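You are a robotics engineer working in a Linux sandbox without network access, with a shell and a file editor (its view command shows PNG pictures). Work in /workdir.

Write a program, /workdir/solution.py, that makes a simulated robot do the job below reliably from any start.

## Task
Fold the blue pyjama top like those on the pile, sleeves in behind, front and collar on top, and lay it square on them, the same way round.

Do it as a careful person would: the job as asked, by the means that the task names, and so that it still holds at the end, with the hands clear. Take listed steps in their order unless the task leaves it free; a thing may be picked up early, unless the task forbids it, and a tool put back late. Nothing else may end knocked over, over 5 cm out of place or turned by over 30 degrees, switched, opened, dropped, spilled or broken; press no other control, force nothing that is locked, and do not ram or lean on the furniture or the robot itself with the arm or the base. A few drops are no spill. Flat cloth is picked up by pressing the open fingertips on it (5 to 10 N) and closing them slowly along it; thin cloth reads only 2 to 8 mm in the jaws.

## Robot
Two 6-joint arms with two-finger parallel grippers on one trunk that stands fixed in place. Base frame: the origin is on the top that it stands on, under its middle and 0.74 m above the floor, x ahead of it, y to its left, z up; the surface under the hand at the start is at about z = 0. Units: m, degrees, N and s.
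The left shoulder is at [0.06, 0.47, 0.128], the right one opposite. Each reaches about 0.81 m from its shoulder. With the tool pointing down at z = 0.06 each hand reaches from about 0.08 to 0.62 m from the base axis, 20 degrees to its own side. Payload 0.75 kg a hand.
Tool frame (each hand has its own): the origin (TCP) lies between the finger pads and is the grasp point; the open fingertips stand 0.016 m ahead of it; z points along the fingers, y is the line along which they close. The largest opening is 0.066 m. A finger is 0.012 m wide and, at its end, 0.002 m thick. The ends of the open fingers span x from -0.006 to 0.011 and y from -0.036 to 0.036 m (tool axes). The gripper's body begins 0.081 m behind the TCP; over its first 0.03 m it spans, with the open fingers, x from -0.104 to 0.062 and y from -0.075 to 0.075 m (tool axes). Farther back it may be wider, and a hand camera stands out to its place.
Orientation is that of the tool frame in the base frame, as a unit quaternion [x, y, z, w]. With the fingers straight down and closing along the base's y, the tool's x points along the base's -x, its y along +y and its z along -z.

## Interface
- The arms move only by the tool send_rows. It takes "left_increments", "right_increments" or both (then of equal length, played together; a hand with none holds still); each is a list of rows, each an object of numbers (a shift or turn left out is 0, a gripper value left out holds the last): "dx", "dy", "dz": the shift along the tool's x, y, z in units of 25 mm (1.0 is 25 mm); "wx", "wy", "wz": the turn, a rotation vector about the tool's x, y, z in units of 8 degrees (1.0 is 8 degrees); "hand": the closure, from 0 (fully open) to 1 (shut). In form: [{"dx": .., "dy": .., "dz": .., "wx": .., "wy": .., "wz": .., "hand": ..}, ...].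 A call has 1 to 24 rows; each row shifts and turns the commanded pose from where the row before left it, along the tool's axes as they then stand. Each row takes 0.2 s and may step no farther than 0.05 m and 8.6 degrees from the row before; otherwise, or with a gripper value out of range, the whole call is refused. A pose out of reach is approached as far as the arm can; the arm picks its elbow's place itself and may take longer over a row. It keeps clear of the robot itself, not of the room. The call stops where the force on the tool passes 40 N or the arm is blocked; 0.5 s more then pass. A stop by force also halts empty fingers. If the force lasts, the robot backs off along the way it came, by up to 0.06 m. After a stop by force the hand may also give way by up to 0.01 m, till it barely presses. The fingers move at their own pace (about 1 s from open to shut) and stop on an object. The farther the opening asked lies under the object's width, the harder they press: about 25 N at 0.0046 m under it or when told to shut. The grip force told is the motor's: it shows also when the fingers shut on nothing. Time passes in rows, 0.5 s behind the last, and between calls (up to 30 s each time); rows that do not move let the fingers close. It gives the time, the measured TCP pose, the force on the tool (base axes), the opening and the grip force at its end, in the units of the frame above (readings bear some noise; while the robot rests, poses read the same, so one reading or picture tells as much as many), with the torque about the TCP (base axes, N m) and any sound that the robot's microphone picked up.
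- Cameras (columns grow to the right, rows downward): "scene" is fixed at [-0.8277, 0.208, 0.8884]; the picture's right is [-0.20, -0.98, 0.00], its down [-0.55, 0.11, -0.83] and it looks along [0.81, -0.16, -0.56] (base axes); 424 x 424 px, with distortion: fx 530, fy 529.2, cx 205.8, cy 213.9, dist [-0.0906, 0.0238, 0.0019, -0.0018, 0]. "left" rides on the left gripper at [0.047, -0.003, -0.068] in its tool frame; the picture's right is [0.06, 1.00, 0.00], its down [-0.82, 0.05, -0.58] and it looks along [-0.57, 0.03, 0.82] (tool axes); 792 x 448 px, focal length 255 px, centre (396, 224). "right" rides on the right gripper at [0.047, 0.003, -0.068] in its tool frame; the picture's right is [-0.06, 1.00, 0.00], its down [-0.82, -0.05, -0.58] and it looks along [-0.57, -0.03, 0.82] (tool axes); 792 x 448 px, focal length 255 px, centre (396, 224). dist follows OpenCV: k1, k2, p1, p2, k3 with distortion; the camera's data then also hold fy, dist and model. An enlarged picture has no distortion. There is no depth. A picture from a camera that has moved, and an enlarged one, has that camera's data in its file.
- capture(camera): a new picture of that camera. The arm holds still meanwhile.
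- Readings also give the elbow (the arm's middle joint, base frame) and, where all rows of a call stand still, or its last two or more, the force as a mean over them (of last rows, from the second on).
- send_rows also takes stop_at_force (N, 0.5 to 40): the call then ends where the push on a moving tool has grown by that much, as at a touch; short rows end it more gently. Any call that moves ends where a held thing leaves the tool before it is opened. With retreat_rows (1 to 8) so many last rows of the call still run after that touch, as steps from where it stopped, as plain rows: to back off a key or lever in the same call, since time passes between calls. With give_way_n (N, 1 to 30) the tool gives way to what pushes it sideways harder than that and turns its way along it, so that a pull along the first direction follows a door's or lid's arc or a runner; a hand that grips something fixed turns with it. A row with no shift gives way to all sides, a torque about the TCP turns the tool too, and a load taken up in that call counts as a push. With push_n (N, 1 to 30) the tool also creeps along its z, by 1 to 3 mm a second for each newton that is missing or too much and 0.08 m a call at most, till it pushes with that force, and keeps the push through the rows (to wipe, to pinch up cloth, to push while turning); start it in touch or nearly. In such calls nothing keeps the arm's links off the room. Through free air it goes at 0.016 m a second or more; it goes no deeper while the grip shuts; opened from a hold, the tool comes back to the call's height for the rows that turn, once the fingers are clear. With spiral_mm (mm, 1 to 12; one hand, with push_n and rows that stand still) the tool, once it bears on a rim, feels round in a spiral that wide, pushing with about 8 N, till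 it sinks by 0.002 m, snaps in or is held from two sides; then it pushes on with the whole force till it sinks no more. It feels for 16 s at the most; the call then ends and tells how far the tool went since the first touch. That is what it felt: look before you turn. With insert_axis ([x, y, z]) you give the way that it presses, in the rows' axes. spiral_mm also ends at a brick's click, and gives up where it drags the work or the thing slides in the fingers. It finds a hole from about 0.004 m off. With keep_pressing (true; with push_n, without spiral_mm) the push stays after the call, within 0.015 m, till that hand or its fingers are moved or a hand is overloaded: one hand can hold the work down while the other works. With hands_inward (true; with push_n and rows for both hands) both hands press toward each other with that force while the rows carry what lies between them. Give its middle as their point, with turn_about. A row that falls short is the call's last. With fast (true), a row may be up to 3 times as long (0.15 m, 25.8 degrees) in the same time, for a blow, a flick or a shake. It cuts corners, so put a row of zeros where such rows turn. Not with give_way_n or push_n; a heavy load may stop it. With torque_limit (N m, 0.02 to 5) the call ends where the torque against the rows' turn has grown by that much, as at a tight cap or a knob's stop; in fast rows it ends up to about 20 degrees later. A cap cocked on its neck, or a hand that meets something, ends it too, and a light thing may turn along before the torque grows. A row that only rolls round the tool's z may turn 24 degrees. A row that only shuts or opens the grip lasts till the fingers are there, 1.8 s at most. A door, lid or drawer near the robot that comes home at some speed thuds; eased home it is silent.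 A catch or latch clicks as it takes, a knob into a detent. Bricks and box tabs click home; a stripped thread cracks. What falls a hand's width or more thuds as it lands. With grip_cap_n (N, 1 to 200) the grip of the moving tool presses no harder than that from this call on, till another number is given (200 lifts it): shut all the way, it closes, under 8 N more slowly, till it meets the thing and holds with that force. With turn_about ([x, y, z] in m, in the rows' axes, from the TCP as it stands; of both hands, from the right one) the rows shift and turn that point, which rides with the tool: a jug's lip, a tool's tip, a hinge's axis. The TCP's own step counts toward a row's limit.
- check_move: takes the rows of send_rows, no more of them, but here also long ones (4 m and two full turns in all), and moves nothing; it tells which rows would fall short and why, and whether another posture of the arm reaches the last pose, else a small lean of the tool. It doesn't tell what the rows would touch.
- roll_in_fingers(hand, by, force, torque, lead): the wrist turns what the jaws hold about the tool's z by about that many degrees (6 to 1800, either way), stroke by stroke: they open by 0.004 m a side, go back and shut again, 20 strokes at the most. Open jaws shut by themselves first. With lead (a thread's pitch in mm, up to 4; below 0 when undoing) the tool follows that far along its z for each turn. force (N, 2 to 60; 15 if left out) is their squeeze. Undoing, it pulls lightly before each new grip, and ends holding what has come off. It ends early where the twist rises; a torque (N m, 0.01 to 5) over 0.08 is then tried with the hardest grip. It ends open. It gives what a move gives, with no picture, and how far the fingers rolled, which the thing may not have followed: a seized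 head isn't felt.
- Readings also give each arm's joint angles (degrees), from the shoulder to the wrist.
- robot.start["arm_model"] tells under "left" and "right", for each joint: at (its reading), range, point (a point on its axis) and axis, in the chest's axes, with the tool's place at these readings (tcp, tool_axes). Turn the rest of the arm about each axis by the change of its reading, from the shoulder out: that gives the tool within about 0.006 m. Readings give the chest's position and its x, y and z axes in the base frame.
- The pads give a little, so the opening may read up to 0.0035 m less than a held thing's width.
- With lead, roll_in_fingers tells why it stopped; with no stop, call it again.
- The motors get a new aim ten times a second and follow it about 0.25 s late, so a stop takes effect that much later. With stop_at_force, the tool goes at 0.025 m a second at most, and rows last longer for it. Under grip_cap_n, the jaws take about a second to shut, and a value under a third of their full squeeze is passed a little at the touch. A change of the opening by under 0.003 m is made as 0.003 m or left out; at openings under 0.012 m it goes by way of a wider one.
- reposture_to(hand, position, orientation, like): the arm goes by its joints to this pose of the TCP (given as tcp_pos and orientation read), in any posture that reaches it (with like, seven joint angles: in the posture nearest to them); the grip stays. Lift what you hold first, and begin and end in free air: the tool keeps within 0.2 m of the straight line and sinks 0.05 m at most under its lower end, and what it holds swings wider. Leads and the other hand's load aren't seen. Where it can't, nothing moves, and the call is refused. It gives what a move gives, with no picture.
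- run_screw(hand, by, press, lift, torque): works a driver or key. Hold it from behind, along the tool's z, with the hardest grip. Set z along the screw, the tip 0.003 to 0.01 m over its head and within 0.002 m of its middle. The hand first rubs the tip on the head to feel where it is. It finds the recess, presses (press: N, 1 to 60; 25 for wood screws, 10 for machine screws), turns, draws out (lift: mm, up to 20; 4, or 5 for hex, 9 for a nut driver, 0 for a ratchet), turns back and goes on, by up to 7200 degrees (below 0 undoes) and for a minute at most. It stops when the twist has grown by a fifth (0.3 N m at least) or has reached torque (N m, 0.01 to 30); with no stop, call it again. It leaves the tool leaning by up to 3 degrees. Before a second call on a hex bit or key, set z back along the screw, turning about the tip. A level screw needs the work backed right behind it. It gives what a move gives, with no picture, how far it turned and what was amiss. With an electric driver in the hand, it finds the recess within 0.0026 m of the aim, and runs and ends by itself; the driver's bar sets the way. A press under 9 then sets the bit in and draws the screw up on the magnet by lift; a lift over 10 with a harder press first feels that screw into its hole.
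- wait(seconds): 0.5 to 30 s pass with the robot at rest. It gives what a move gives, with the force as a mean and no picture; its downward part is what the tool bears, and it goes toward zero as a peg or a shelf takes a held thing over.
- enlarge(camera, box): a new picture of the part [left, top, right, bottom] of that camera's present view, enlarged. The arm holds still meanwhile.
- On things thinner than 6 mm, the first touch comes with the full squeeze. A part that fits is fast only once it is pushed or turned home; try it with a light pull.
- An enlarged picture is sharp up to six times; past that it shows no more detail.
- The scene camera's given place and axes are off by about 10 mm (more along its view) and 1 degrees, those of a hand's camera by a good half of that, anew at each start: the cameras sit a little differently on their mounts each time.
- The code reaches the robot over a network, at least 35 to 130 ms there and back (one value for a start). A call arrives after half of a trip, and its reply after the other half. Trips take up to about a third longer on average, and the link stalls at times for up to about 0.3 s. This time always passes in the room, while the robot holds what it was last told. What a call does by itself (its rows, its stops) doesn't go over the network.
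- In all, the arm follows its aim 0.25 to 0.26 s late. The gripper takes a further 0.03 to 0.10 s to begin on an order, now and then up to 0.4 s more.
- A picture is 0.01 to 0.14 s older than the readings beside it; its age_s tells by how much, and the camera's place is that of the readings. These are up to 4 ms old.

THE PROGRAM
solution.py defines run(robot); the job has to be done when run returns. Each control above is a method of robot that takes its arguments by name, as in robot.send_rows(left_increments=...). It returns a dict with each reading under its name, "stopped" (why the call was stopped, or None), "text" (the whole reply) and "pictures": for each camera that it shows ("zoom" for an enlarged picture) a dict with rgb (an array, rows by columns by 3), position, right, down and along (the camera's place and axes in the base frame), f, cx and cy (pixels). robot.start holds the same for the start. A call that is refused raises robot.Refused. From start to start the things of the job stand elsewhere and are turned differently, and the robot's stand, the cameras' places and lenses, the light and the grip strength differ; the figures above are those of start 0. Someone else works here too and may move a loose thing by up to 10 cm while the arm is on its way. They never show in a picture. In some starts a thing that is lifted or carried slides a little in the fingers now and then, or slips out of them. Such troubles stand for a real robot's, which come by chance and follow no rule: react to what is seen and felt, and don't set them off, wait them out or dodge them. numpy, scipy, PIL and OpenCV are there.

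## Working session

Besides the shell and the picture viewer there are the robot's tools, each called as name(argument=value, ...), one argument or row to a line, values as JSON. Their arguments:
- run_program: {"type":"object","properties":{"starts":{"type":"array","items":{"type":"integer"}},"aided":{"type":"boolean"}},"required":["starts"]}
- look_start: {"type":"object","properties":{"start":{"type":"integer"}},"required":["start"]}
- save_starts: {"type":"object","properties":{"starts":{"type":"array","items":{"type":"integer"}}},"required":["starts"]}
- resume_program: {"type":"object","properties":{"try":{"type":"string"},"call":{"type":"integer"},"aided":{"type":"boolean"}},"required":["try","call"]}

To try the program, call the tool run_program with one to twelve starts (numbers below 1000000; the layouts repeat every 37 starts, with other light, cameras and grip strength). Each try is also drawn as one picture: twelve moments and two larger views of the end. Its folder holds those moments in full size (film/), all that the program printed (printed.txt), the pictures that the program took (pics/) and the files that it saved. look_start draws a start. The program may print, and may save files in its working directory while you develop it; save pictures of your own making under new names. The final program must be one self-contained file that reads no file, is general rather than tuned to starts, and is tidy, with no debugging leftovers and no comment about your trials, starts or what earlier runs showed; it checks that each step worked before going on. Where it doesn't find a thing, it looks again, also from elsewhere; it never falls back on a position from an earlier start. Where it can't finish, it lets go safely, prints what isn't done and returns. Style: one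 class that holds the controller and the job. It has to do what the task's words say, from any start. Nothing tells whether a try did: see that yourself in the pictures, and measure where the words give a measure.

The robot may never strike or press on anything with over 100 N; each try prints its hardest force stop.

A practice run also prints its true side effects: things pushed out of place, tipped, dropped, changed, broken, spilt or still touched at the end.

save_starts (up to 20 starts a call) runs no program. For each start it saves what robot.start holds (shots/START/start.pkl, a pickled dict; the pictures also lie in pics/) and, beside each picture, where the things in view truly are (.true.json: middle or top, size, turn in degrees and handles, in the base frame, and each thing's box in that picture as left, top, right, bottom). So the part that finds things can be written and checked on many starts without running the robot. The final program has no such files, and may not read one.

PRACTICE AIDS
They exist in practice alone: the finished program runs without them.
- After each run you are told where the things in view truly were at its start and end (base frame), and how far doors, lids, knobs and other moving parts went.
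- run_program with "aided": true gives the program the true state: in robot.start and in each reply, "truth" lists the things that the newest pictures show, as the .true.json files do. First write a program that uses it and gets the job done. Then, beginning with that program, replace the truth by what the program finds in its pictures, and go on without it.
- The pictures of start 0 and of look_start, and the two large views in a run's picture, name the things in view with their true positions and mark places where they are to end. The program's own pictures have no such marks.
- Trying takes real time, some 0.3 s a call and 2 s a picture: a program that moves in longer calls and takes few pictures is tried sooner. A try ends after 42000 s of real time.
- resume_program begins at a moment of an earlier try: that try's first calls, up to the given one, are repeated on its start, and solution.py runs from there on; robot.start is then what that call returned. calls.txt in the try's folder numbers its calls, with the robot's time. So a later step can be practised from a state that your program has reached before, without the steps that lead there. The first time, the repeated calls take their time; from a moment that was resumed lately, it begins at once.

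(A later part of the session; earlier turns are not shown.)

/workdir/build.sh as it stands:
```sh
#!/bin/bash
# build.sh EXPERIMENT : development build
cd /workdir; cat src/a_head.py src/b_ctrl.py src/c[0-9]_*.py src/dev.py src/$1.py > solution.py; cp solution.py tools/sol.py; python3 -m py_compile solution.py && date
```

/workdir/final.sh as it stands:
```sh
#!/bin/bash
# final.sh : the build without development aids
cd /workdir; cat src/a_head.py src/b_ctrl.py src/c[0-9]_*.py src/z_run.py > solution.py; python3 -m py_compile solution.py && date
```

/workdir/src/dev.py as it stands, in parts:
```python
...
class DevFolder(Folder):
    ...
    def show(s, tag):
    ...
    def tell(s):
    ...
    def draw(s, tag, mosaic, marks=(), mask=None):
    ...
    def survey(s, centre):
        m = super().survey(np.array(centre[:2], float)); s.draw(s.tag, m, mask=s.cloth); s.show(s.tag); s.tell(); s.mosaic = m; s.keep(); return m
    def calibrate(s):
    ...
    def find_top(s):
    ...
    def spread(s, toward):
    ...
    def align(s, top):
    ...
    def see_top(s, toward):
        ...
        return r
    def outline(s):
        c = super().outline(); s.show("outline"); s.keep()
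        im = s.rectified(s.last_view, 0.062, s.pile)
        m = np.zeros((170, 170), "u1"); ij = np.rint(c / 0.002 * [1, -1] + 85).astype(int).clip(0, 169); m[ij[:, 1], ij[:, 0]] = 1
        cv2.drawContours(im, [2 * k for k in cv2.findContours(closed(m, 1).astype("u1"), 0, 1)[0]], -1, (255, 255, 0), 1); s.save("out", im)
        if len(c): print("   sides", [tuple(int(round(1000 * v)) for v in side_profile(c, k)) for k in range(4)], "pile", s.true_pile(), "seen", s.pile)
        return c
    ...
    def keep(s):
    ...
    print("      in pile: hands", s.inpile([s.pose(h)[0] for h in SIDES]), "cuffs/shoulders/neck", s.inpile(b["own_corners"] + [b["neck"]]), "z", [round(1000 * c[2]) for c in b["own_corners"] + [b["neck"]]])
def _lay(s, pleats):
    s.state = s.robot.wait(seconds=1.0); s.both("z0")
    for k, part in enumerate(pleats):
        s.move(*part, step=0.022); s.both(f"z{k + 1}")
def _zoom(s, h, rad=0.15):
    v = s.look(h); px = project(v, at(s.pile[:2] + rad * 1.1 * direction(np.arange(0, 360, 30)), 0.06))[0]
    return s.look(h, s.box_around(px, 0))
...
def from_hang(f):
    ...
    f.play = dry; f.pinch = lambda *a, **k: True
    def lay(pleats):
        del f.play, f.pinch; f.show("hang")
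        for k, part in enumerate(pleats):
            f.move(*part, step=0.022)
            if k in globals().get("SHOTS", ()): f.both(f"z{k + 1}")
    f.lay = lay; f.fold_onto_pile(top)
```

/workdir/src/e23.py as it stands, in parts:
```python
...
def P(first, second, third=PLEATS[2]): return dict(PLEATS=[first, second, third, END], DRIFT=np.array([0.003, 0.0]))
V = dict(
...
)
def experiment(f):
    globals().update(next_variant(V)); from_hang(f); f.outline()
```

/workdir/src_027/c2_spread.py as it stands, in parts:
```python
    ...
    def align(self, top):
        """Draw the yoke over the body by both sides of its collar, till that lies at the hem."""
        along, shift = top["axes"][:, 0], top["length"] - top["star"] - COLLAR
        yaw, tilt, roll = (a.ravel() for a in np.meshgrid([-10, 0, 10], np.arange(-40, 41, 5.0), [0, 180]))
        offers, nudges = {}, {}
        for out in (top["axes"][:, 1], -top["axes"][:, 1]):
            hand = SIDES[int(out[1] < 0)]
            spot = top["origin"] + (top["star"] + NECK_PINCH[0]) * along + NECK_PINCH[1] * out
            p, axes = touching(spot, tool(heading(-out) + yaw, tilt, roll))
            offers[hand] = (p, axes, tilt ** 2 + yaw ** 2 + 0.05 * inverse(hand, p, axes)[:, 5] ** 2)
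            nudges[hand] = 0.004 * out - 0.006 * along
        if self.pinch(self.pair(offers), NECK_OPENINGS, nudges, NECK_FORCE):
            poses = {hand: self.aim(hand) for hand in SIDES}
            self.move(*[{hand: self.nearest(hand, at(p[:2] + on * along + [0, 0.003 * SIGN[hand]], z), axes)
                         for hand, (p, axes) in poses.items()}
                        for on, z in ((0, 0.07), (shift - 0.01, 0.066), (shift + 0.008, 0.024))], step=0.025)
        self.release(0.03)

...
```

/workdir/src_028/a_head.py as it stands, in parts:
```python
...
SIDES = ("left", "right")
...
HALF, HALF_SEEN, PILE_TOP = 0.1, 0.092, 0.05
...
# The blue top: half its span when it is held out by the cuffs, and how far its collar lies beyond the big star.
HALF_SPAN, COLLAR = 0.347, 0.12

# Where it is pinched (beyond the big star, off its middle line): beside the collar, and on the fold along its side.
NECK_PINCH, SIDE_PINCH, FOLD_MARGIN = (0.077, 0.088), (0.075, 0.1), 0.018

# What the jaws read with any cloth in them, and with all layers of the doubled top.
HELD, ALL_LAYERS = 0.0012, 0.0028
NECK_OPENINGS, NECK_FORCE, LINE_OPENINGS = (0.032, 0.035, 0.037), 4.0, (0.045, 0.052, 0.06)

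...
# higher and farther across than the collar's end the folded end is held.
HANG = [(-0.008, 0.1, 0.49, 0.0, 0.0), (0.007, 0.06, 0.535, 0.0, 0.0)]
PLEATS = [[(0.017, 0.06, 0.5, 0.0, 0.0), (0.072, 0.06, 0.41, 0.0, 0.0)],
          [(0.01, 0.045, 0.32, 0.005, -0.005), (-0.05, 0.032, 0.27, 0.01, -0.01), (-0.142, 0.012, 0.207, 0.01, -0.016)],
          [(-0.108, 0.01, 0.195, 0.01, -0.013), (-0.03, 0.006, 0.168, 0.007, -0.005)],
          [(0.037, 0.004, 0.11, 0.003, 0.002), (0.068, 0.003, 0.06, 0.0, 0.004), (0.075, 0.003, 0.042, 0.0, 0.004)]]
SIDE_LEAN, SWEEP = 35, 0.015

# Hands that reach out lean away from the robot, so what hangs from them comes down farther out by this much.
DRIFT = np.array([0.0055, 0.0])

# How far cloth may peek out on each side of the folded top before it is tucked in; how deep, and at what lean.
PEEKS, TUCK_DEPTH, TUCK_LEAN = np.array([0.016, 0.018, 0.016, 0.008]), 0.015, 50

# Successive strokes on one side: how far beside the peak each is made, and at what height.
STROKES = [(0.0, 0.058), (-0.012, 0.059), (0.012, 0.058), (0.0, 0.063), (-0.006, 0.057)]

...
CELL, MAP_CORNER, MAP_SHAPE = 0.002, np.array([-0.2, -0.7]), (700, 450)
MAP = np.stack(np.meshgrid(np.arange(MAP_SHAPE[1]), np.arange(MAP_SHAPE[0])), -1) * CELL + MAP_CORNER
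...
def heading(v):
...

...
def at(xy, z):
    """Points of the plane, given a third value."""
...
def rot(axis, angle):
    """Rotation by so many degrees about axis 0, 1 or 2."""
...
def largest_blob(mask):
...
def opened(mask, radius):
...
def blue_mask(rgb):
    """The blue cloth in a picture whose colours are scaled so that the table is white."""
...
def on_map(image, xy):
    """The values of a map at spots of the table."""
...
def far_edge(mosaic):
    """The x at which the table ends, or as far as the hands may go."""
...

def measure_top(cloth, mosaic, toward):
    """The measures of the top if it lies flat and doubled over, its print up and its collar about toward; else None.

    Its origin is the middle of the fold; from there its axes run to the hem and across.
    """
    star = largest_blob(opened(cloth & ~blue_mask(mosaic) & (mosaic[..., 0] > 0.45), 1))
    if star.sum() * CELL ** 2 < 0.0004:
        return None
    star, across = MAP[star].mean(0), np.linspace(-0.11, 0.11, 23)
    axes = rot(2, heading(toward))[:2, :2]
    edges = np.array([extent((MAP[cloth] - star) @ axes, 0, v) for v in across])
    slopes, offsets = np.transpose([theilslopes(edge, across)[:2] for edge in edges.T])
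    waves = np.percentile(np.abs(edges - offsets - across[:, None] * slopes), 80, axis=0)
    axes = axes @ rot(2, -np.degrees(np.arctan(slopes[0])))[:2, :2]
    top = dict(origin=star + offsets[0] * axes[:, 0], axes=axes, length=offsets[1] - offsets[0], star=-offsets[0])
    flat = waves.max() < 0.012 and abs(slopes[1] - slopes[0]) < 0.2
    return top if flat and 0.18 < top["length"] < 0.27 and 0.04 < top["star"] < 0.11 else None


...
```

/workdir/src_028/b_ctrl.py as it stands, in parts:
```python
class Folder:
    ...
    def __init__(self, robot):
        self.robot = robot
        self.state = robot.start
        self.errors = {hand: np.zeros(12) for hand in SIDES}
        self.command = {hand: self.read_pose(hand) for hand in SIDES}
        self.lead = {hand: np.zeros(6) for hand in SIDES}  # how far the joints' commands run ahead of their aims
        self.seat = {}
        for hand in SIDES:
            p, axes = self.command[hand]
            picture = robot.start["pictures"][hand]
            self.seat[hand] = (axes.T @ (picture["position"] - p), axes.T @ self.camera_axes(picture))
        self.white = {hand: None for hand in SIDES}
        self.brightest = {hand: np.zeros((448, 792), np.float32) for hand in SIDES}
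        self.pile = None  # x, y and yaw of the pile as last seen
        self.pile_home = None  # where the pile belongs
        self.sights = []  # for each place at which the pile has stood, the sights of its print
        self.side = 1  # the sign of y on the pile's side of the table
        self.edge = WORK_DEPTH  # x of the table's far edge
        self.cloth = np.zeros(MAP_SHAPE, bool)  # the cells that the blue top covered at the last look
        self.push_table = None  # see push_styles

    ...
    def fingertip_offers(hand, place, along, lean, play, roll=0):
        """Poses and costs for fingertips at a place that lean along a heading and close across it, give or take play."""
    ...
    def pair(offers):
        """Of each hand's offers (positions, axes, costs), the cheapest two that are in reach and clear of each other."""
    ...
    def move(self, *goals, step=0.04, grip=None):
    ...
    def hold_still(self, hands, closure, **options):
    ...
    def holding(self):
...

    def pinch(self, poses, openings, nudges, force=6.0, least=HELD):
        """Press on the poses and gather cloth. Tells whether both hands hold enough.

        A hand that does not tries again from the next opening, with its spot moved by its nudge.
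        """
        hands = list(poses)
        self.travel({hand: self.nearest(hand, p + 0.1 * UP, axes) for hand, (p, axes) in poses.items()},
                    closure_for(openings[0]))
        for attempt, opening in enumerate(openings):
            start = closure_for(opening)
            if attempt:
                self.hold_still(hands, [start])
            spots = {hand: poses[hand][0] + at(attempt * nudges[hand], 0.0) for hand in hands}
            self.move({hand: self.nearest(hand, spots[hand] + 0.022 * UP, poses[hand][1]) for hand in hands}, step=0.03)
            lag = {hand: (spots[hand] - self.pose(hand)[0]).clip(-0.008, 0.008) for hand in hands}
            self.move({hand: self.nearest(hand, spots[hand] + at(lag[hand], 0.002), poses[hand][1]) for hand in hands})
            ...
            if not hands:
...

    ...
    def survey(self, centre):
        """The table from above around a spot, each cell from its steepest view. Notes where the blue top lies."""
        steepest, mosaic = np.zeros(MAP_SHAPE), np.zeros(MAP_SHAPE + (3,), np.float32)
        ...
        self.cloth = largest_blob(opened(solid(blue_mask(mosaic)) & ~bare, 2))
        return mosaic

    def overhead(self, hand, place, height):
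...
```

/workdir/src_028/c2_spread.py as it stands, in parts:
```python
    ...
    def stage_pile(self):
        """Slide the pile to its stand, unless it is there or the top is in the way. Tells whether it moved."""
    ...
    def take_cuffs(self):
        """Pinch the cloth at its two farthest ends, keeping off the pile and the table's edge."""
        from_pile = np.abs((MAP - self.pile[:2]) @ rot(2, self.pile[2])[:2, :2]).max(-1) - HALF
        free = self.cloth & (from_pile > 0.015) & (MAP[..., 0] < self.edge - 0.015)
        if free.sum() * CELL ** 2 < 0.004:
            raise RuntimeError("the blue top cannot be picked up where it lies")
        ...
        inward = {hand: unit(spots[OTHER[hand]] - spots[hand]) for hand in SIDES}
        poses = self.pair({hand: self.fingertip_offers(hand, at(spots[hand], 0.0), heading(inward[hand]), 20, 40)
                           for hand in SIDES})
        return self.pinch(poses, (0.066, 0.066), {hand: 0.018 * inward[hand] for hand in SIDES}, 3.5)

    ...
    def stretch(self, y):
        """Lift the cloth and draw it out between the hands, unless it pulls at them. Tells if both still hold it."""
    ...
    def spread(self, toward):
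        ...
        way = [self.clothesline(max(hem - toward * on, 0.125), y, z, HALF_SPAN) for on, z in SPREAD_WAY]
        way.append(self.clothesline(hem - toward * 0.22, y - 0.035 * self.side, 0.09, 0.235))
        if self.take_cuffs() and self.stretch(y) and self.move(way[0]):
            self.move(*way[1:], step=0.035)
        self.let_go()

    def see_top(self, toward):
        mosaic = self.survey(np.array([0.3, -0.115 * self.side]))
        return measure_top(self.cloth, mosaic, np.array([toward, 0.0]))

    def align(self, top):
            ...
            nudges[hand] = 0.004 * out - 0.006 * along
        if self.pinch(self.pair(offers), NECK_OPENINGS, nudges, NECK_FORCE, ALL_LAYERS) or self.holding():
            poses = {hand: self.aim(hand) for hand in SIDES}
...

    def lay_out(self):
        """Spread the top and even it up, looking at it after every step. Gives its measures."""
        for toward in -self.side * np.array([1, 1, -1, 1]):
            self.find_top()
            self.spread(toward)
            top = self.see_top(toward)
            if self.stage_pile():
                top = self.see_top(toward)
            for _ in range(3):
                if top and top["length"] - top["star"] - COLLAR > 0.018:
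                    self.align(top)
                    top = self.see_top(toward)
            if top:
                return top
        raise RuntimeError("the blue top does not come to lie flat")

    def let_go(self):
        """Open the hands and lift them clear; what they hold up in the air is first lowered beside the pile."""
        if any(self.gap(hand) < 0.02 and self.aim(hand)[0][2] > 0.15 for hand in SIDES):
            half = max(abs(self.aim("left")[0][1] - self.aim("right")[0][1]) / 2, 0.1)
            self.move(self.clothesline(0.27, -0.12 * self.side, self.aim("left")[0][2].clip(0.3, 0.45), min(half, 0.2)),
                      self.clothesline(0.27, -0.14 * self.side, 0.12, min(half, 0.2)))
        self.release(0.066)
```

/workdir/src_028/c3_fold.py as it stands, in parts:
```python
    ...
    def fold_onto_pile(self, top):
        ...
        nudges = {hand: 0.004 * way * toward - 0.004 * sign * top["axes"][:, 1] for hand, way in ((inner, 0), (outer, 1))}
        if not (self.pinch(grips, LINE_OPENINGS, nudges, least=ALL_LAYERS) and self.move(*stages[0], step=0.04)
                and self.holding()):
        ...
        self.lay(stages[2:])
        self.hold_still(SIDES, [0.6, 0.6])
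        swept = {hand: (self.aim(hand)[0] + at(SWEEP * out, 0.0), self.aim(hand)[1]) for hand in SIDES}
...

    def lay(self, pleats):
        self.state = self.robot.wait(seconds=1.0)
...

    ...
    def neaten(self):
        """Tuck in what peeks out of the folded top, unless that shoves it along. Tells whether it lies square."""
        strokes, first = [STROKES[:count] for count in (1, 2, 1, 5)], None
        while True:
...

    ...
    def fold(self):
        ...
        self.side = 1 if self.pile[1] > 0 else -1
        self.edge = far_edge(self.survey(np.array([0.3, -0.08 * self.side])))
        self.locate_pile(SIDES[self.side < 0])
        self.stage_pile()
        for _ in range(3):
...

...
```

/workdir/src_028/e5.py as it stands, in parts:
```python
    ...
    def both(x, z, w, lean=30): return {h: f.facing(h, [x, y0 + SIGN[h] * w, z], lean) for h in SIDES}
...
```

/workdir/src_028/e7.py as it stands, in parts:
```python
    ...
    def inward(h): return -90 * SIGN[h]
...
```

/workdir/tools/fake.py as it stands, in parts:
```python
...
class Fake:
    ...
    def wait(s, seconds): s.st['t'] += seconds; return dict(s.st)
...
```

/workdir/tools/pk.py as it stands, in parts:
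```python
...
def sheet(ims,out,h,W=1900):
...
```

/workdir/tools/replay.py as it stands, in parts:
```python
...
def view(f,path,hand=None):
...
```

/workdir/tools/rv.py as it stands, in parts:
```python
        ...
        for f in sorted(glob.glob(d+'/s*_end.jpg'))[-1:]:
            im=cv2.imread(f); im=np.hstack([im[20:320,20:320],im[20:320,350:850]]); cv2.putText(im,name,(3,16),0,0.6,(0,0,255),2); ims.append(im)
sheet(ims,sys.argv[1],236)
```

```bash
cd /workdir; python3 tools/rv.py n 035; grep -h "in pile" runs/03[2-5]*/log.txt | cut -c1-200; python3 - <<'E'
import cv2,glob,sys
sys.path.insert(0,'tools')
from pk import sheet
ims=[cv2.imread(f) for f in sorted(glob.glob('runs/03[2-5]*/s*_z2.jpg'))]+[None]
for f in sorted(glob.glob('runs/03[2-5]*/s*_end.jpg')):
    im=cv2.imread(f); ims.append(im[:, 860:])
sheet(ims+[cv2.imread('v/n.png')[:,:630]],'m',300)
E
```

```text
035 246 base sides [(58, 103, 95), (50, 104, 93), (-70, 111, 88), (-42, 120, 105)] [[-35,12],[21,-82],[50,54],[-59,74],[-6,88]]0.092open0.22
      in pile: hands [[-143, 78], [-153, -76]] cuffs/shoulders/neck [[-35, 12], [31, -40], [-128, 57], [-111, 85], [-148, 93]] z [54, 54, 198, 41, 154]
      in pile: hands [[-145, 77], [-153, -76]] cuffs/shoulders/neck [[-35, 11], [43, -29], [-124, 57], [-116, 84], [-158, 95]] z [55, 53, 205, 33, 160]
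      in pile: hands [[-146, 72], [-152, -83]] cuffs/shoulders/neck [[-35, 12], [41, -43], [-125, 50], [-106, 70], [-157, 87]] z [54, 57, 203, 37, 156]
      in pile: hands [[-144, 78], [-153, -77]] cuffs/shoulders/neck [[-35, 12], [21, -82], [-124, 57], [-56, 75], [-150, 93]] z [55, 53, 203, 53, 156]
```

View /workdir/v/m.png

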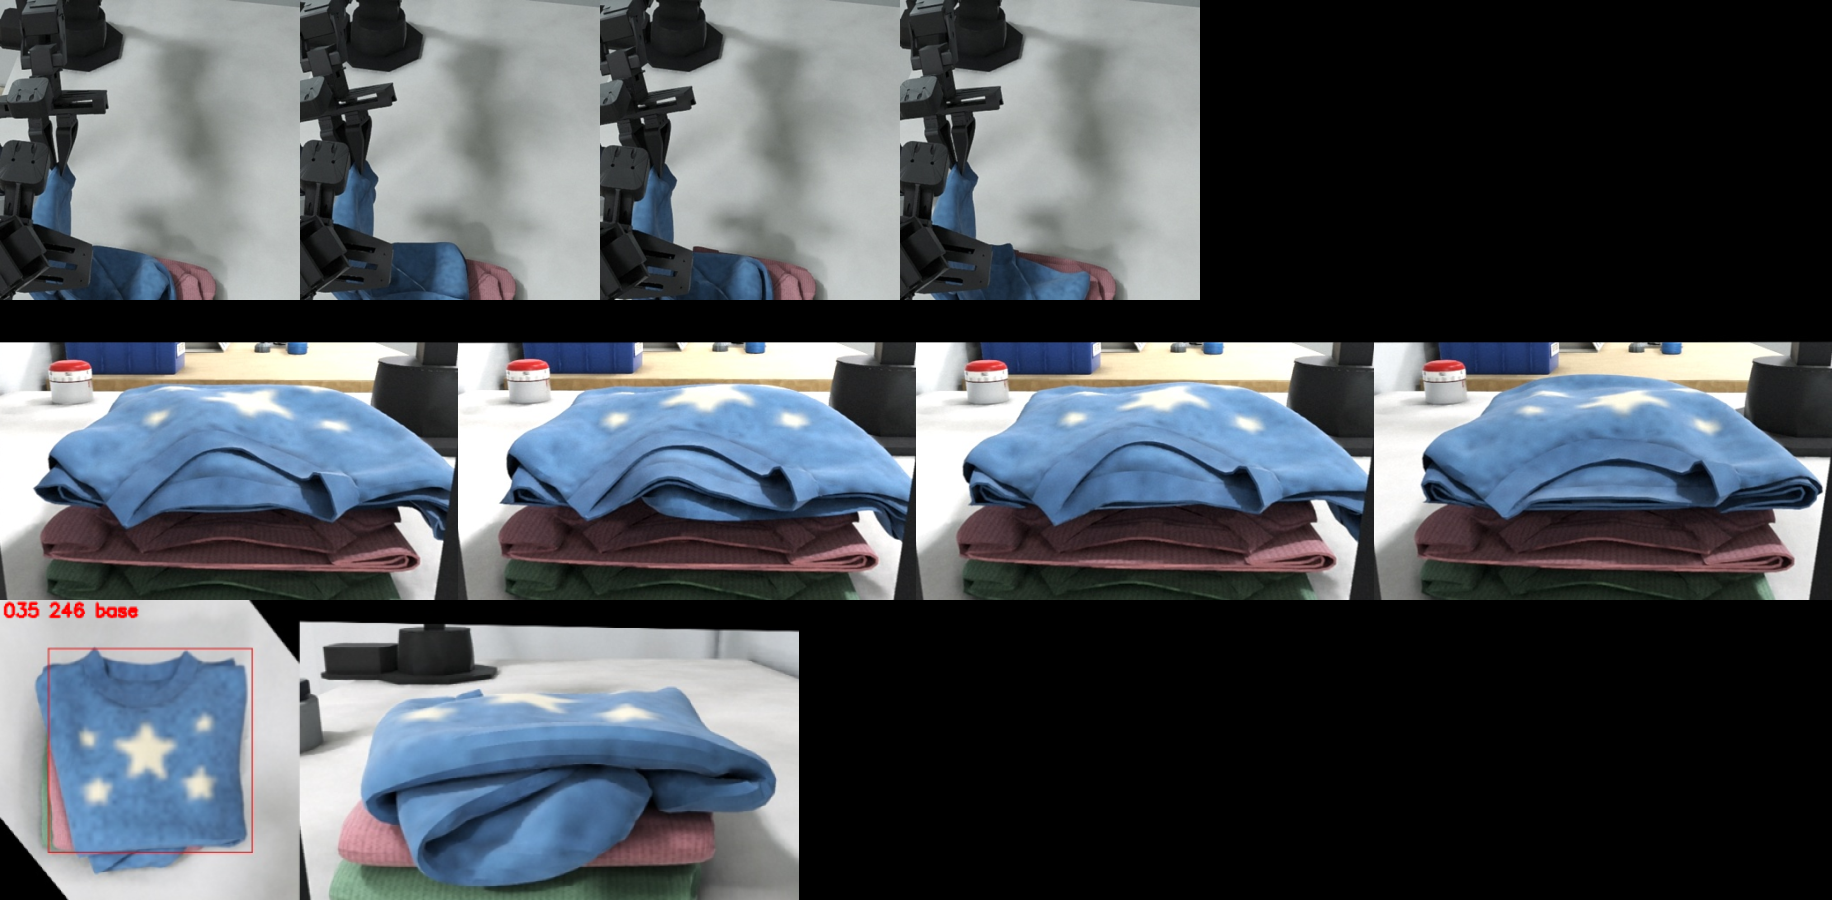

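```bash
cd /workdir && python3 - <<'E'
s=open('src/e23.py').read()
s=s.replace(''')
def experiment''','''    tiltq=P([(0.017, 0.06, 0.5, 0, 0), (0.072, 0.06, 0.41, -0.02, 0)], [(0.015, 0.055, 0.325, -0.035, -0.005), (-0.015, 0.05, 0.297, -0.025, -0.007), (-0.045, 0.028, 0.27, 0.012, -0.01), (-0.142, 0.012, 0.207, 0.01, -0.016)]),
    onq=P([(0.017, 0.06, 0.5, 0, 0), (0.072, 0.085, 0.41, 0, 0)], [(0.02, 0.1, 0.33, 0, -0.005), (0.0, 0.095, 0.298, 0.005, -0.007), (-0.028, 0.02, 0.28, 0.01, -0.01), (-0.05, 0.015, 0.266, 0.01, -0.01), (-0.142, 0.01, 0.207, 0.01, -0.016)]),
    quick0=P([(0.017, 0.06, 0.5, 0, 0), (0.072, 0.07, 0.41, -0.02, 0)], [(0.02, 0.07, 0.33, -0.035, -0.005), (0.0, 0.065, 0.3, -0.03, -0.007), (-0.025, 0.01, 0.282, 0.005, -0.01), (-0.05, 0.006, 0.266, 0.012, -0.01), (-0.142, 0.006, 0.207, 0.01, -0.016)]),
)
def experiment''')
open('src/e23.py','w').write(s)
E
echo "tiltq onq quick0" > queue.txt; ./build.sh e23
```

```text
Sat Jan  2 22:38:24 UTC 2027
```

resume_program(
  try="028_start246",
  call=225,
  aided=true,
)

```text
start 246: the program ran to its end; ended at 313 s after 29 calls; force stops 0; side effects: pyjama pile was pushed out of place; picture: runs/036_start246/film.png
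truly, at the start (base frame, m): blue pyjama top middle [0.176, 0.076, 0.028], its own corners (two of the hem, then the upper outer ends) [[0.178, 0.172, 0.004], [0.24, -0.028, 0.002], [0.171, 0.06, 0.001], [0.154, 0.068, 0.001]], the middle of its top edge [0.25, 0.061, 0.002], 15% lying open; dial middle [0.548, -0.64, 0.048], turned to 0.0 degrees (shut 0.0, open 355.0); kitchen timer middle [0.548, -0.64, 0.017], turned -105.0 degrees; folded pink pyjama top middle [0.255, -0.26, 0.039], turned -111.0 degrees; folded green pyjama top middle [0.269, -0.253, 0.013], turned -114.0 degrees
truly, at the end (base frame, m): blue pyjama top middle [0.273, -0.204, 0.067], its own corners (two of the hem, then the upper outer ends) [[0.246, -0.186, 0.055], [0.328, -0.215, 0.053], [0.328, -0.139, 0.057], [0.163, -0.121, 0.048]], the middle of its top edge [0.273, -0.102, 0.068], 22% lying open; folded pink pyjama top middle [0.28, -0.196, 0.039], turned 2.0 degrees; folded green pyjama top middle [0.27, -0.201, 0.013], turned -2.0 degrees
truly, parts that move: dial turns from 0 (shut) to 355 (open) degrees: 0 at the start, 0 to 0 on the way, 0 at the end
```

resume_program(
  try="028_start246",
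  call=225,
  aided=true,
)

```text
start 246: the program ran to its end; ended at 313 s after 29 calls; force stops 0; side effects: pyjama pile was pushed out of place; picture: runs/037_start246/film.png
truly, at the start (base frame, m): blue pyjama top middle [0.176, 0.076, 0.028], its own corners (two of the hem, then the upper outer ends) [[0.178, 0.172, 0.004], [0.24, -0.028, 0.002], [0.171, 0.06, 0.001], [0.154, 0.068, 0.001]], the middle of its top edge [0.25, 0.061, 0.002], 15% lying open; dial middle [0.548, -0.64, 0.048], turned to 0.0 degrees (shut 0.0, open 355.0); kitchen timer middle [0.548, -0.64, 0.017], turned -105.0 degrees; folded pink pyjama top middle [0.255, -0.26, 0.039], turned -111.0 degrees; folded green pyjama top middle [0.269, -0.253, 0.013], turned -114.0 degrees
truly, at the end (base frame, m): blue pyjama top middle [0.276, -0.209, 0.067], its own corners (two of the hem, then the upper outer ends) [[0.245, -0.185, 0.054], [0.313, -0.22, 0.053], [0.33, -0.139, 0.064], [0.183, -0.136, 0.054]], the middle of its top edge [0.271, -0.105, 0.057], 21% lying open; folded pink pyjama top middle [0.28, -0.196, 0.039], turned 2.0 degrees; folded green pyjama top middle [0.27, -0.201, 0.013], turned -2.0 degrees
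truly, parts that move: dial turns from 0 (shut) to 355 (open) degrees: 0 at the start, 0 to 0 on the way, 0 at the end
```

resume_program(
  try="028_start246",
  call=225,
  aided=true,
)

```text
start 246: the program ran to its end; ended at 313 s after 29 calls; force stops 0; side effects: pyjama pile was pushed out of place; picture: runs/038_start246/film.png
truly, at the start (base frame, m): blue pyjama top middle [0.176, 0.076, 0.028], its own corners (two of the hem, then the upper outer ends) [[0.178, 0.172, 0.004], [0.24, -0.028, 0.002], [0.171, 0.06, 0.001], [0.154, 0.068, 0.001]], the middle of its top edge [0.25, 0.061, 0.002], 15% lying open; dial middle [0.548, -0.64, 0.048], turned to 0.0 degrees (shut 0.0, open 355.0); kitchen timer middle [0.548, -0.64, 0.017], turned -105.0 degrees; folded pink pyjama top middle [0.255, -0.26, 0.039], turned -111.0 degrees; folded green pyjama top middle [0.269, -0.253, 0.013], turned -114.0 degrees
truly, at the end (base frame, m): blue pyjama top middle [0.272, -0.209, 0.067], its own corners (two of the hem, then the upper outer ends) [[0.245, -0.185, 0.053], [0.331, -0.222, 0.054], [0.327, -0.139, 0.056], [0.215, -0.132, 0.063]], the middle of its top edge [0.271, -0.104, 0.065], 22% lying open; folded pink pyjama top middle [0.28, -0.196, 0.039], turned 2.0 degrees; folded green pyjama top middle [0.27, -0.201, 0.013], turned -2.0 degrees
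truly, parts that move: dial turns from 0 (shut) to 355 (open) degrees: 0 at the start, 0 to 0 on the way, 0 at the end
```

```bash
cd /workdir; python3 tools/rv.py m 036 037 038
```

```text
036 246 tiltq sides [(64, 103, 96), (50, 108, 100), (-64, 128, 91), (-38, 101, 93)] [[-34,11],[47,-21],[50,55],[-114,79],[-4,94]]0.094open0.22
037 246 onq sides [(-72, 104, 96), (50, 106, 93), (-50, 107, 89), (-46, 107, 96)] [[-35,12],[32,-25],[52,55],[-95,63],[-6,91]]0.089open0.21
038 246 quick0 sides [(52, 104, 96), (46, 110, 97), (-60, 110, 92), (-46, 114, 94)] [[-35,12],[50,-28],[49,55],[-63,66],[-6,92]]0.101open0.22
```

View /workdir/v/m.png

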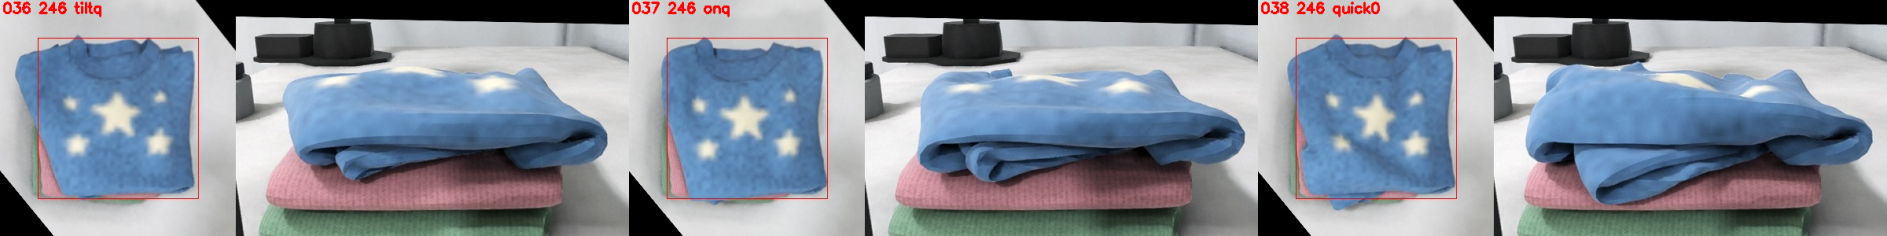

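```bash
cd /workdir && python3 - <<'E'
s=open('tools/rv.py').read()
s=s.replace("im[20:320,350:850]])","im[20:320,350:850],im[20:320,880:1380]])").replace("sheet(ims,sys.argv[1],236)","sheet(ims,sys.argv[1],215)")
open('tools/rv.py','w').write(s)
s=open('src/e23.py').read()
s=s.replace(''')
def experiment''','''    onq2=P([(0.017, 0.06, 0.5, 0, 0), (0.072, 0.085, 0.41, 0, 0)], [(0.025, 0.095, 0.33, 0, -0.005), (0.01, 0.09, 0.298, 0.005, -0.007), (-0.015, 0.02, 0.278, 0.012, -0.01), (-0.035, 0.012, 0.255, 0.012, -0.01), (-0.142, 0.024, 0.207, 0.01, -0.02)],
           [(-0.108, 0.024, 0.195, 0.01, -0.016), (-0.03, 0.016, 0.168, 0.007, -0.007)]),
    onq3=P([(0.017, 0.06, 0.5, 0, 0), (0.072, 0.08, 0.41, 0, 0)], [(0.02, 0.08, 0.33, 0.005, -0.005), (0.0, 0.075, 0.3, 0.01, -0.007), (-0.028, 0.02, 0.28, 0.02, -0.01), (-0.05, 0.015, 0.262, 0.02, -0.01), (-0.142, 0.022, 0.207, 0.01, -0.025)],
           [(-0.108, 0.022, 0.195, 0.01, -0.02), (-0.03, 0.014, 0.168, 0.007, -0.008)]),
)
def experiment''')
open('src/e23.py','w').write(s)
E
echo "onq2 onq3" > queue.txt; ./build.sh e23
```

```text
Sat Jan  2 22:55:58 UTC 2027
```

resume_program(
  try="028_start246",
  call=225,
  aided=true,
)

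```text
start 246: the program ran to its end; ended at 313 s after 29 calls; force stops 0; side effects: pyjama pile was pushed out of place; picture: runs/039_start246/film.png
truly, at the start (base frame, m): blue pyjama top middle [0.176, 0.076, 0.028], its own corners (two of the hem, then the upper outer ends) [[0.178, 0.172, 0.004], [0.24, -0.028, 0.002], [0.171, 0.06, 0.001], [0.154, 0.068, 0.001]], the middle of its top edge [0.25, 0.061, 0.002], 15% lying open; dial middle [0.548, -0.64, 0.048], turned to 0.0 degrees (shut 0.0, open 355.0); kitchen timer middle [0.548, -0.64, 0.017], turned -105.0 degrees; folded pink pyjama top middle [0.255, -0.26, 0.039], turned -111.0 degrees; folded green pyjama top middle [0.269, -0.253, 0.013], turned -114.0 degrees
truly, at the end (base frame, m): blue pyjama top middle [0.276, -0.208, 0.068], its own corners (two of the hem, then the upper outer ends) [[0.245, -0.185, 0.054], [0.322, -0.234, 0.055], [0.329, -0.138, 0.058], [0.187, -0.143, 0.058]], the middle of its top edge [0.272, -0.104, 0.058], 21% lying open; folded pink pyjama top middle [0.28, -0.196, 0.039], turned 2.0 degrees; folded green pyjama top middle [0.27, -0.201, 0.013], turned -2.0 degrees
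truly, parts that move: dial turns from 0 (shut) to 355 (open) degrees: 0 at the start, 0 to 0 on the way, 0 at the end
```

resume_program(
  try="028_start246",
  call=225,
  aided=true,
)

```text
start 246: the program ran to its end; ended at 313 s after 29 calls; force stops 0; side effects: pyjama pile was pushed out of place; picture: runs/040_start246/film.png
truly, at the start (base frame, m): blue pyjama top middle [0.176, 0.076, 0.028], its own corners (two of the hem, then the upper outer ends) [[0.178, 0.172, 0.004], [0.24, -0.028, 0.002], [0.171, 0.06, 0.001], [0.154, 0.068, 0.001]], the middle of its top edge [0.25, 0.061, 0.002], 15% lying open; dial middle [0.548, -0.64, 0.048], turned to 0.0 degrees (shut 0.0, open 355.0); kitchen timer middle [0.548, -0.64, 0.017], turned -105.0 degrees; folded pink pyjama top middle [0.255, -0.26, 0.039], turned -111.0 degrees; folded green pyjama top middle [0.269, -0.253, 0.013], turned -114.0 degrees
truly, at the end (base frame, m): blue pyjama top middle [0.275, -0.211, 0.067], its own corners (two of the hem, then the upper outer ends) [[0.246, -0.185, 0.053], [0.318, -0.253, 0.055], [0.329, -0.138, 0.062], [0.199, -0.144, 0.053]], the middle of its top edge [0.272, -0.107, 0.06], 21% lying open; folded pink pyjama top middle [0.28, -0.196, 0.039], turned 2.0 degrees; folded green pyjama top middle [0.27, -0.201, 0.013], turned -2.0 degrees
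truly, parts that move: dial turns from 0 (shut) to 355 (open) degrees: 0 at the start, 0 to 0 on the way, 0 at the end
```

```bash
cd /workdir; python3 tools/rv.py m 037 038 039 040
```

```text
037 246 onq sides [(-72, 104, 96), (50, 106, 93), (-50, 107, 89), (-46, 107, 96)] [[-35,12],[32,-25],[52,55],[-95,63],[-6,91]]0.089open0.21
038 246 quick0 sides [(52, 104, 96), (46, 110, 97), (-60, 110, 92), (-46, 114, 94)] [[-35,12],[50,-28],[49,55],[-63,66],[-6,92]]0.101open0.22
039 246 onq2 sides [(64, 104, 96), (50, 110, 95), (-48, 99, 85), (-42, 105, 93)] [[-35,12],[41,-39],[51,56],[-91,56],[-5,92]]0.094open0.21
040 246 onq3 sides [(46, 102, 96), (50, 108, 95), (-48, 109, 89), (-46, 104, 94)] [[-34,12],[36,-58],[51,56],[-79,55],[-5,89]]0.091open0.21
```

View /workdir/v/m.png

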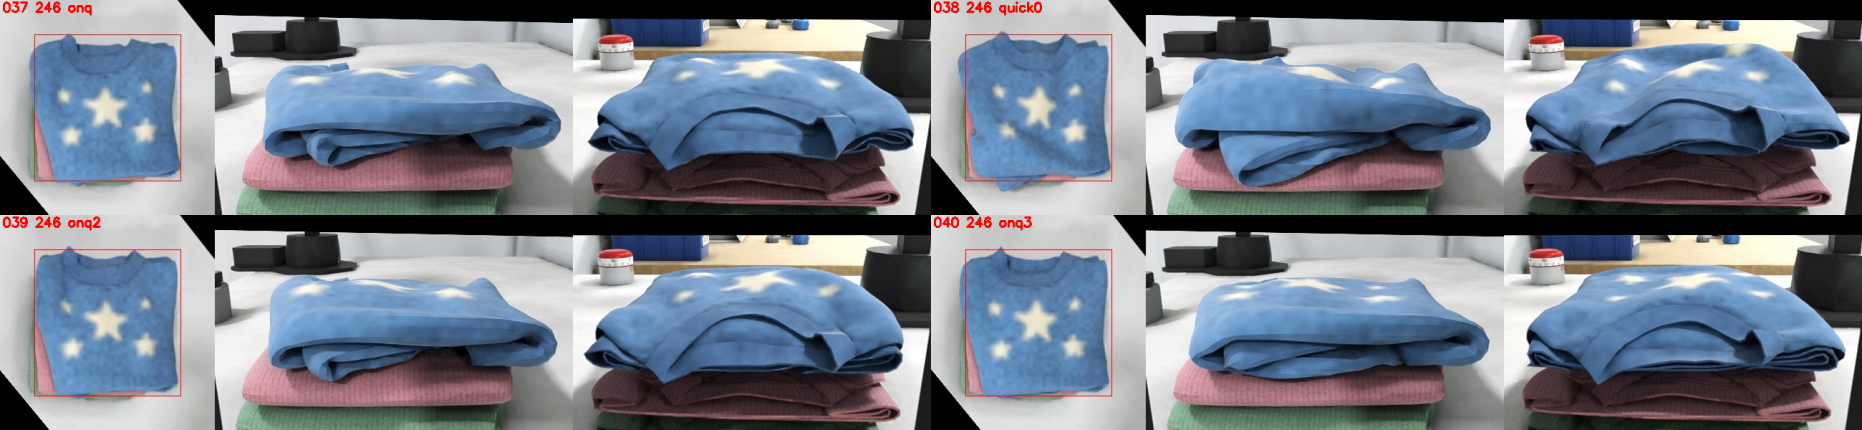

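```bash
cd /workdir
python3 - <<'E'
import re
def sub(f,old,new):
    s=open(f).read(); assert s.count(old)==1,(f,old); open(f,'w').write(s.replace(old,new))
s=open('src/a_head.py').read()
a=s.index('HANG = ['); b=s.index('SIDE_LEAN, SWEEP')
s=s[:a]+'''HANG = [(-0.008, 0.1, 0.49, 0.0, 0.0), (0.007, 0.06, 0.535, 0.0, 0.0)]
PLEATS = [[(0.017, 0.06, 0.5, 0.0, 0.0), (0.072, 0.08, 0.41, 0.0, 0.0)],
          [(0.02, 0.084, 0.33, 0.005, -0.005), (0.0, 0.08, 0.3, 0.01, -0.007), (-0.028, 0.02, 0.28, 0.02, -0.01),
           (-0.05, 0.015, 0.262, 0.02, -0.01), (-0.142, 0.022, 0.207, 0.01, -0.025)],
          [(-0.108, 0.022, 0.195, 0.01, -0.02), (-0.03, 0.014, 0.168, 0.007, -0.008)],
          [(0.037, 0.004, 0.11, 0.003, 0.002), (0.068, 0.003, 0.06, 0.0, 0.004), (0.075, 0.003, 0.042, 0.0, 0.004)]]
'''+s[b:]
open('src/a_head.py','w').write(s)
sub('src/a_head.py','DRIFT = np.array([0.0055, 0.0])','DRIFT = np.array([0.003, 0.0])')
sub('src/a_head.py','(0.032, 0.035, 0.037), 4.0','(0.031, 0.031, 0.033), 4.0')
sub('src/a_head.py','np.array([0.016, 0.018, 0.016, 0.008])','np.array([0.016, 0.018, 0.018, 0.013])')
sub('src/a_head.py','STROKES = [(0.0, 0.058), (-0.012, 0.059), (0.012, 0.058), (0.0, 0.063), (-0.006, 0.057)]','STROKES = [(0.0, 0.058), (-0.012, 0.062), (0.012, 0.059)]')
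sub('src/c3_fold.py','for count in (1, 2, 1, 5)]','for count in (1, 2, 1, 3)]')
sub('src/a_head.py','''def measure_top(cloth, mosaic, toward):''','''def big_star(cloth, mosaic):
    """Where the big star shows on the blue top, or None."""
    star = largest_blob(opened(cloth & ~blue_mask(mosaic) & (mosaic[..., 0] > 0.45), 1))
    return MAP[star].mean(0) if star.sum() * CELL ** 2 > 0.0004 else None


def measure_top(cloth, mosaic, toward):''')
sub('src/a_head.py','''    star = largest_blob(opened(cloth & ~blue_mask(mosaic) & (mosaic[..., 0] > 0.45), 1))
    if star.sum() * CELL ** 2 < 0.0004:
        return None
    star, across = MAP[star].mean(0), np.linspace(-0.11, 0.11, 23)
''','''    star, across = big_star(cloth, mosaic), np.linspace(-0.11, 0.11, 23)
    if star is None:
        return None
''')
sub('src/a_head.py','''HALF_SPAN, COLLAR = 0.347, 0.12
''','''HALF_SPAN, COLLAR = 0.347, 0.12

# Along the cloth from its hem to the big star it measures at least this much, unless it is rucked.
SMOOTH_LENGTH = 0.28
''')
sub('src/b_ctrl.py','''        self.push_table = None''','''        self.mosaic = None  # the table from above at that look
        self.push_table = None''')
sub('src/b_ctrl.py','''        return mosaic
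''','''        self.mosaic = mosaic
''')
sub('src/b_ctrl.py','''"""The table from above around a spot, each cell from its steepest view. Notes where the blue top lies."""''','''"""Map the table from above around a spot, each cell from its steepest view, and find the blue top on it."""''')
sub('src/c3_fold.py','''        self.edge = far_edge(self.survey(np.array([0.3, -0.08 * self.side])))
''','''        self.survey(np.array([0.3, -0.08 * self.side]))
        self.edge = far_edge(self.mosaic)
''')
sub('src/c2_spread.py','''        mosaic = self.survey(np.array([0.3, -0.115 * self.side]))
        return measure_top(self.cloth, mosaic,''','''        self.survey(np.array([0.3, -0.115 * self.side]))
        return measure_top(self.cloth, self.mosaic,''')
sub('src/c2_spread.py','''        """Pinch the cloth at its two farthest ends, keeping off the pile and the table's edge."""
        from_pile = np.abs((MAP - self.pile[:2]) @ rot(2, self.pile[2])[:2, :2]).max(-1) - HALF
        free = self.cloth & (from_pile > 0.015) & (MAP[..., 0] < self.edge - 0.015)
''','''        """Pinch the cloth at its two farthest ends, keeping off the edges of the pile and of the table."""
        from_pile = np.abs((MAP - self.pile[:2]) @ rot(2, self.pile[2])[:2, :2]).max(-1) - HALF
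        free = self.cloth & (np.abs(from_pile + 0.002) > 0.017) & (MAP[..., 0] < self.edge - 0.015)
''')
sub('src/c2_spread.py','''        poses = self.pair({hand: self.fingertip_offers(hand, at(spots[hand], 0.0), heading(inward[hand]), 20, 40)
                           for hand in SIDES})
''','''        poses = self.pair({hand: self.fingertip_offers(hand, at(spot, PILE_TOP * (on_map(from_pile, spot) < 0)),
                                                       heading(inward[hand]), 20, 40) for hand, spot in spots.items()})
''')
sub('src/c2_spread.py','y - 0.035 * self.side, 0.09, 0.235))','y - 0.06 * self.side, 0.09, 0.26))')
sub('src/c2_spread.py','NECK_OPENINGS, nudges, NECK_FORCE, ALL_LAYERS) or self.holding():','NECK_OPENINGS, nudges, NECK_FORCE):')
s=open('src/c2_spread.py').read()
a=s.index('    def lay_out'); b=s.index('    def let_go')
s=s[:a]+'''    def lay_out(self):
        """Spread the top and even it up, looking at it after every step and starting over if need be.

        Gives its measures.
        """
        toward = -self.side
        for attempt in range(7):
            self.find_top()
            self.spread(toward)
            top = self.see_top(toward)
            if self.stage_pile():
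                top = self.see_top(toward)
            for _ in range(3):
                if top and top["length"] - top["star"] - COLLAR > 0.018:
                    self.align(top)
                    top = self.see_top(toward)
            if top and top["length"] + top["star"] > SMOOTH_LENGTH - 0.003 * attempt:
                return top
            if big_star(self.cloth, self.mosaic) is None and self.cloth.sum() * CELL ** 2 > 0.07:
                toward = -toward
        raise RuntimeError("the blue top does not come to lie flat")

'''+s[b:]
open('src/c2_spread.py','w').write(s)
s=open('src/c3_fold.py').read()
a=s.index('        if not (self.pinch(grips'); b=s.index('        self.hold_still(SIDES, [0.6')
s=s[:a]+'''        if not (self.pinch(grips, LINE_OPENINGS, nudges, least=ALL_LAYERS) and self.lay(*stages)):
            self.let_go()
            return False
'''+s[b:]
a=s.index('    def lay(self'); b=s.index('    def outline')
s=s[:a]+'''    def lay(self, rise, hang, *pleats):
        """Carry the pinched top through its poses, letting it hang still before it is lowered. Tells if it held."""
        if not (self.carry(rise, 0.04) and self.carry(hang, 0.02)):
            return False
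        self.state = self.robot.wait(seconds=1.0)
        return all(self.carry(pleat, 0.022) for pleat in pleats)

'''+s[b:]
open('src/c3_fold.py','w').write(s)
sub('src/b_ctrl.py','''    def pinch(self''','''    def carry(self, goals, step):
        """Move what both hands hold through poses; after a stop, on to the last one. Tells whether they still hold it."""
        if not self.move(*goals, step=step) and self.holding():
            self.move(goals[-1], step=step)
        return self.holding()

    def pinch(self''')
sub('src/c2_spread.py','''and self.stretch(y) and self.move(way[0]):
            self.move(*way[1:], step=0.035)''','''and self.stretch(y) and self.carry(way[:1], 0.04):
            self.carry(way[1:], 0.035)''')
# dev
sub('src/dev.py','m = super().survey(np.array(centre[:2], float)); s.draw(s.tag, m, mask=s.cloth); s.show(s.tag); s.tell(); s.mosaic = m; s.keep(); return m','super().survey(np.array(centre[:2], float)); s.draw(s.tag, s.mosaic, mask=s.cloth); s.show(s.tag); s.tell(); s.keep()')
s=open('src/dev.py').read()
a=s.index('def _lay('); b=s.index('def _zoom')
s=s[:a]+'''def _lay(s, rise, hang, *pleats):
    if not (s.carry(rise, 0.04) and s.carry(hang, 0.02)): return False
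    s.state = s.robot.wait(seconds=1.0); s.both("z0")
    for k, part in enumerate(pleats):
        if not s.carry(part, 0.022): s.show("lost"); return False
        s.both(f"z{k + 1}")
    return True
'''+s[b:]
s=s.replace('''    def lay(pleats):
        del f.play''','''    def lay(rise, hang, *pleats):
        f.move(*rise, step=0.04); f.move(*hang, step=0.02)
        del f.play''').replace('''f.both(f"z{k + 1}")
    f.lay = lay''','''f.both(f"z{k + 1}")
        return True
    f.lay = lay''')
open('src/dev.py','w').write(s)
E
./build.sh e16; cat tools/t12.py | head -50; grep -h -E "^\[z[0-4]\]" runs/02[78]*/log.txt | grep -o " g[0-9.]*" | sort | uniq -c | sort -k2 | head -8
```

```text
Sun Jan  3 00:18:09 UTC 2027
"""Dry run of spread, align, fold and tuck for reach. env V verbose, VAR variant index"""
import sys,os,time; sys.path.insert(0,'/workdir/tools')
from fake import *; from tr import truth
import cv2; from sol import *
os.makedirs('/tmp/w',exist_ok=True); os.chdir('/tmp/w'); rnd=np.random.default_rng(int(os.environ.get('SEED',1)))
if os.environ.get('VAR'): sol.__dict__.update(sol.VARS[int(os.environ['VAR'])])
for k in [int(a) for a in sys.argv[1:]] or range(37):
    r=Fake(k); f=sol.DevFolder(r); L=[]; sol.print=lambda *a,**k:L.append(' '.join(map(str,a))); T=truth(k); f.scene=f.both=f.keep=lambda *a:None; f.save=lambda *a:None; f.white={h:np.full(3,200,"f4") for h in SIDES}
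    f.side=1 if T['pink']['centre'][1]>0 else -1; f.edge=min(.56,{5:.37,33:.362,22:.42,4:.416}.get(k,.5)) if f.side>0 else .56
    f.pile=np.r_[T['pink']['centre'][:2],T['pink']['yaw']]
    m=np.zeros(sol.MAP_SHAPE,'u1'); c=np.array(T['blue']['own_corners'])[:2,:2]; cv2.line(m,*[tuple(to_cell(p).astype(int).tolist()) for p in c],1,15); f.cloth=m>0
    f.travel({h:f.home(h) for h in sol.SIDES}); y=-.115*f.side; toward=-f.side*(-1 if os.environ.get('FLIP') else 1); stage='survey'; t0=time.time()
    try:
        for centre in (np.array([.3,-.08*f.side]),MAP[f.cloth].mean(0).clip([.2,-.2],[.3,.2]),np.array([.3,y])):
            for inner in SIDES: f.settle_at({h:f.overlook(h,centre+np.array([0,SIGN[h]*(.08 if h==inner else .31)])) for h in SIDES})
        stage='spread'
        f.spread(toward); f.pile=f.stand()+rnd.uniform(-1,1,3)*[.02,.02,10]; x=(0.25 if toward>0 else min(.41,f.edge-.0)); stage='align'
        a=(0 if toward>0 else 180)+rnd.uniform(-5,5); top=dict(origin=np.array([x+rnd.uniform(-.02,.02),y-f.side*rnd.uniform(.035,.06)]),axes=rot(2,a)[:2,:2],length=.232,star=.06)
        f.travel({h:f.home(h) for h in sol.SIDES}); f.align(top); stage='fold'
        top['origin']=top['origin']+.032*top['axes'][:,0]; top["length"]=.2; top["star"]=.088
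        f.travel({h:f.home(h) for h in sol.SIDES}); f.fold_onto_pile(top); stage='look'; h=SIDES[f.side<0]; o=f.overhead(h,at(f.pile,.07),.42)
        for sd in range(4):
            for pl in (-.07,.07):
                f.settle_at({h:o,OTHER[h]:f.aside(OTHER[h])})
                try: f.tuck(sd,pl,.125,.1,.058)
                except sol.GiveUp as e: L.append(f'!! tuck {sd} {pl}')
        if hasattr(sol,'pat'): sol.pat(f)
        stage='ok'
    except sol.GiveUp as e: stage+=repr(e)
    if os.environ.get("V"): print(*L,sep="\n")
    print(k,f.side,stage,f.pile,'t',round(r.st['t']),'cpu',round(time.time()-t0),[l for l in L if '!!' in l][:5],sorted(r.warn)[:1])
      5  g2.6
      5  g2.9
      1  g3.0
      4  g3.1
     10  g3.2
     12  g3.4
      7  g3.5
     16  g3.6
```

```bash
cd /workdir && timeout 550 python3 tools/t12.py 0 1 3 4 5 10 22 33 29 35 2>&1 | cut -c1-250
```

```text
0 -1 ok [ 0.273 -0.187 -7.117] t 206 cpu 5 [] []
1 1 ok [  0.27    0.201 180.992] t 211 cpu 5 [] []
3 -1 ok [ 0.266 -0.193 -3.936] t 210 cpu 5 [] []
4 1 ok [  0.245   0.195 185.007] t 212 cpu 5 [] []
5 1 ok [  0.268   0.214 180.825] t 210 cpu 5 [] []
10 -1 ok [ 0.274 -0.22   2.47 ] t 207 cpu 5 [] []
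22 1 ok [  0.239   0.206 179.187] t 210 cpu 6 [] []
33 1 ok [  0.246   0.195 186.798] t 212 cpu 5 [] []
29 1 ok [  0.243   0.218 183.666] t 211 cpu 5 [] []
35 -1 ok [ 0.261 -0.222  7.105] t 207 cpu 5 [] []
```

```bash
cd /workdir && ./final.sh && cp -r src src_041 && python3 -m pyflakes solution.py 2>/dev/null; wc -l solution.py
```

```text
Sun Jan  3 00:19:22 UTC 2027
1313 solution.py
```

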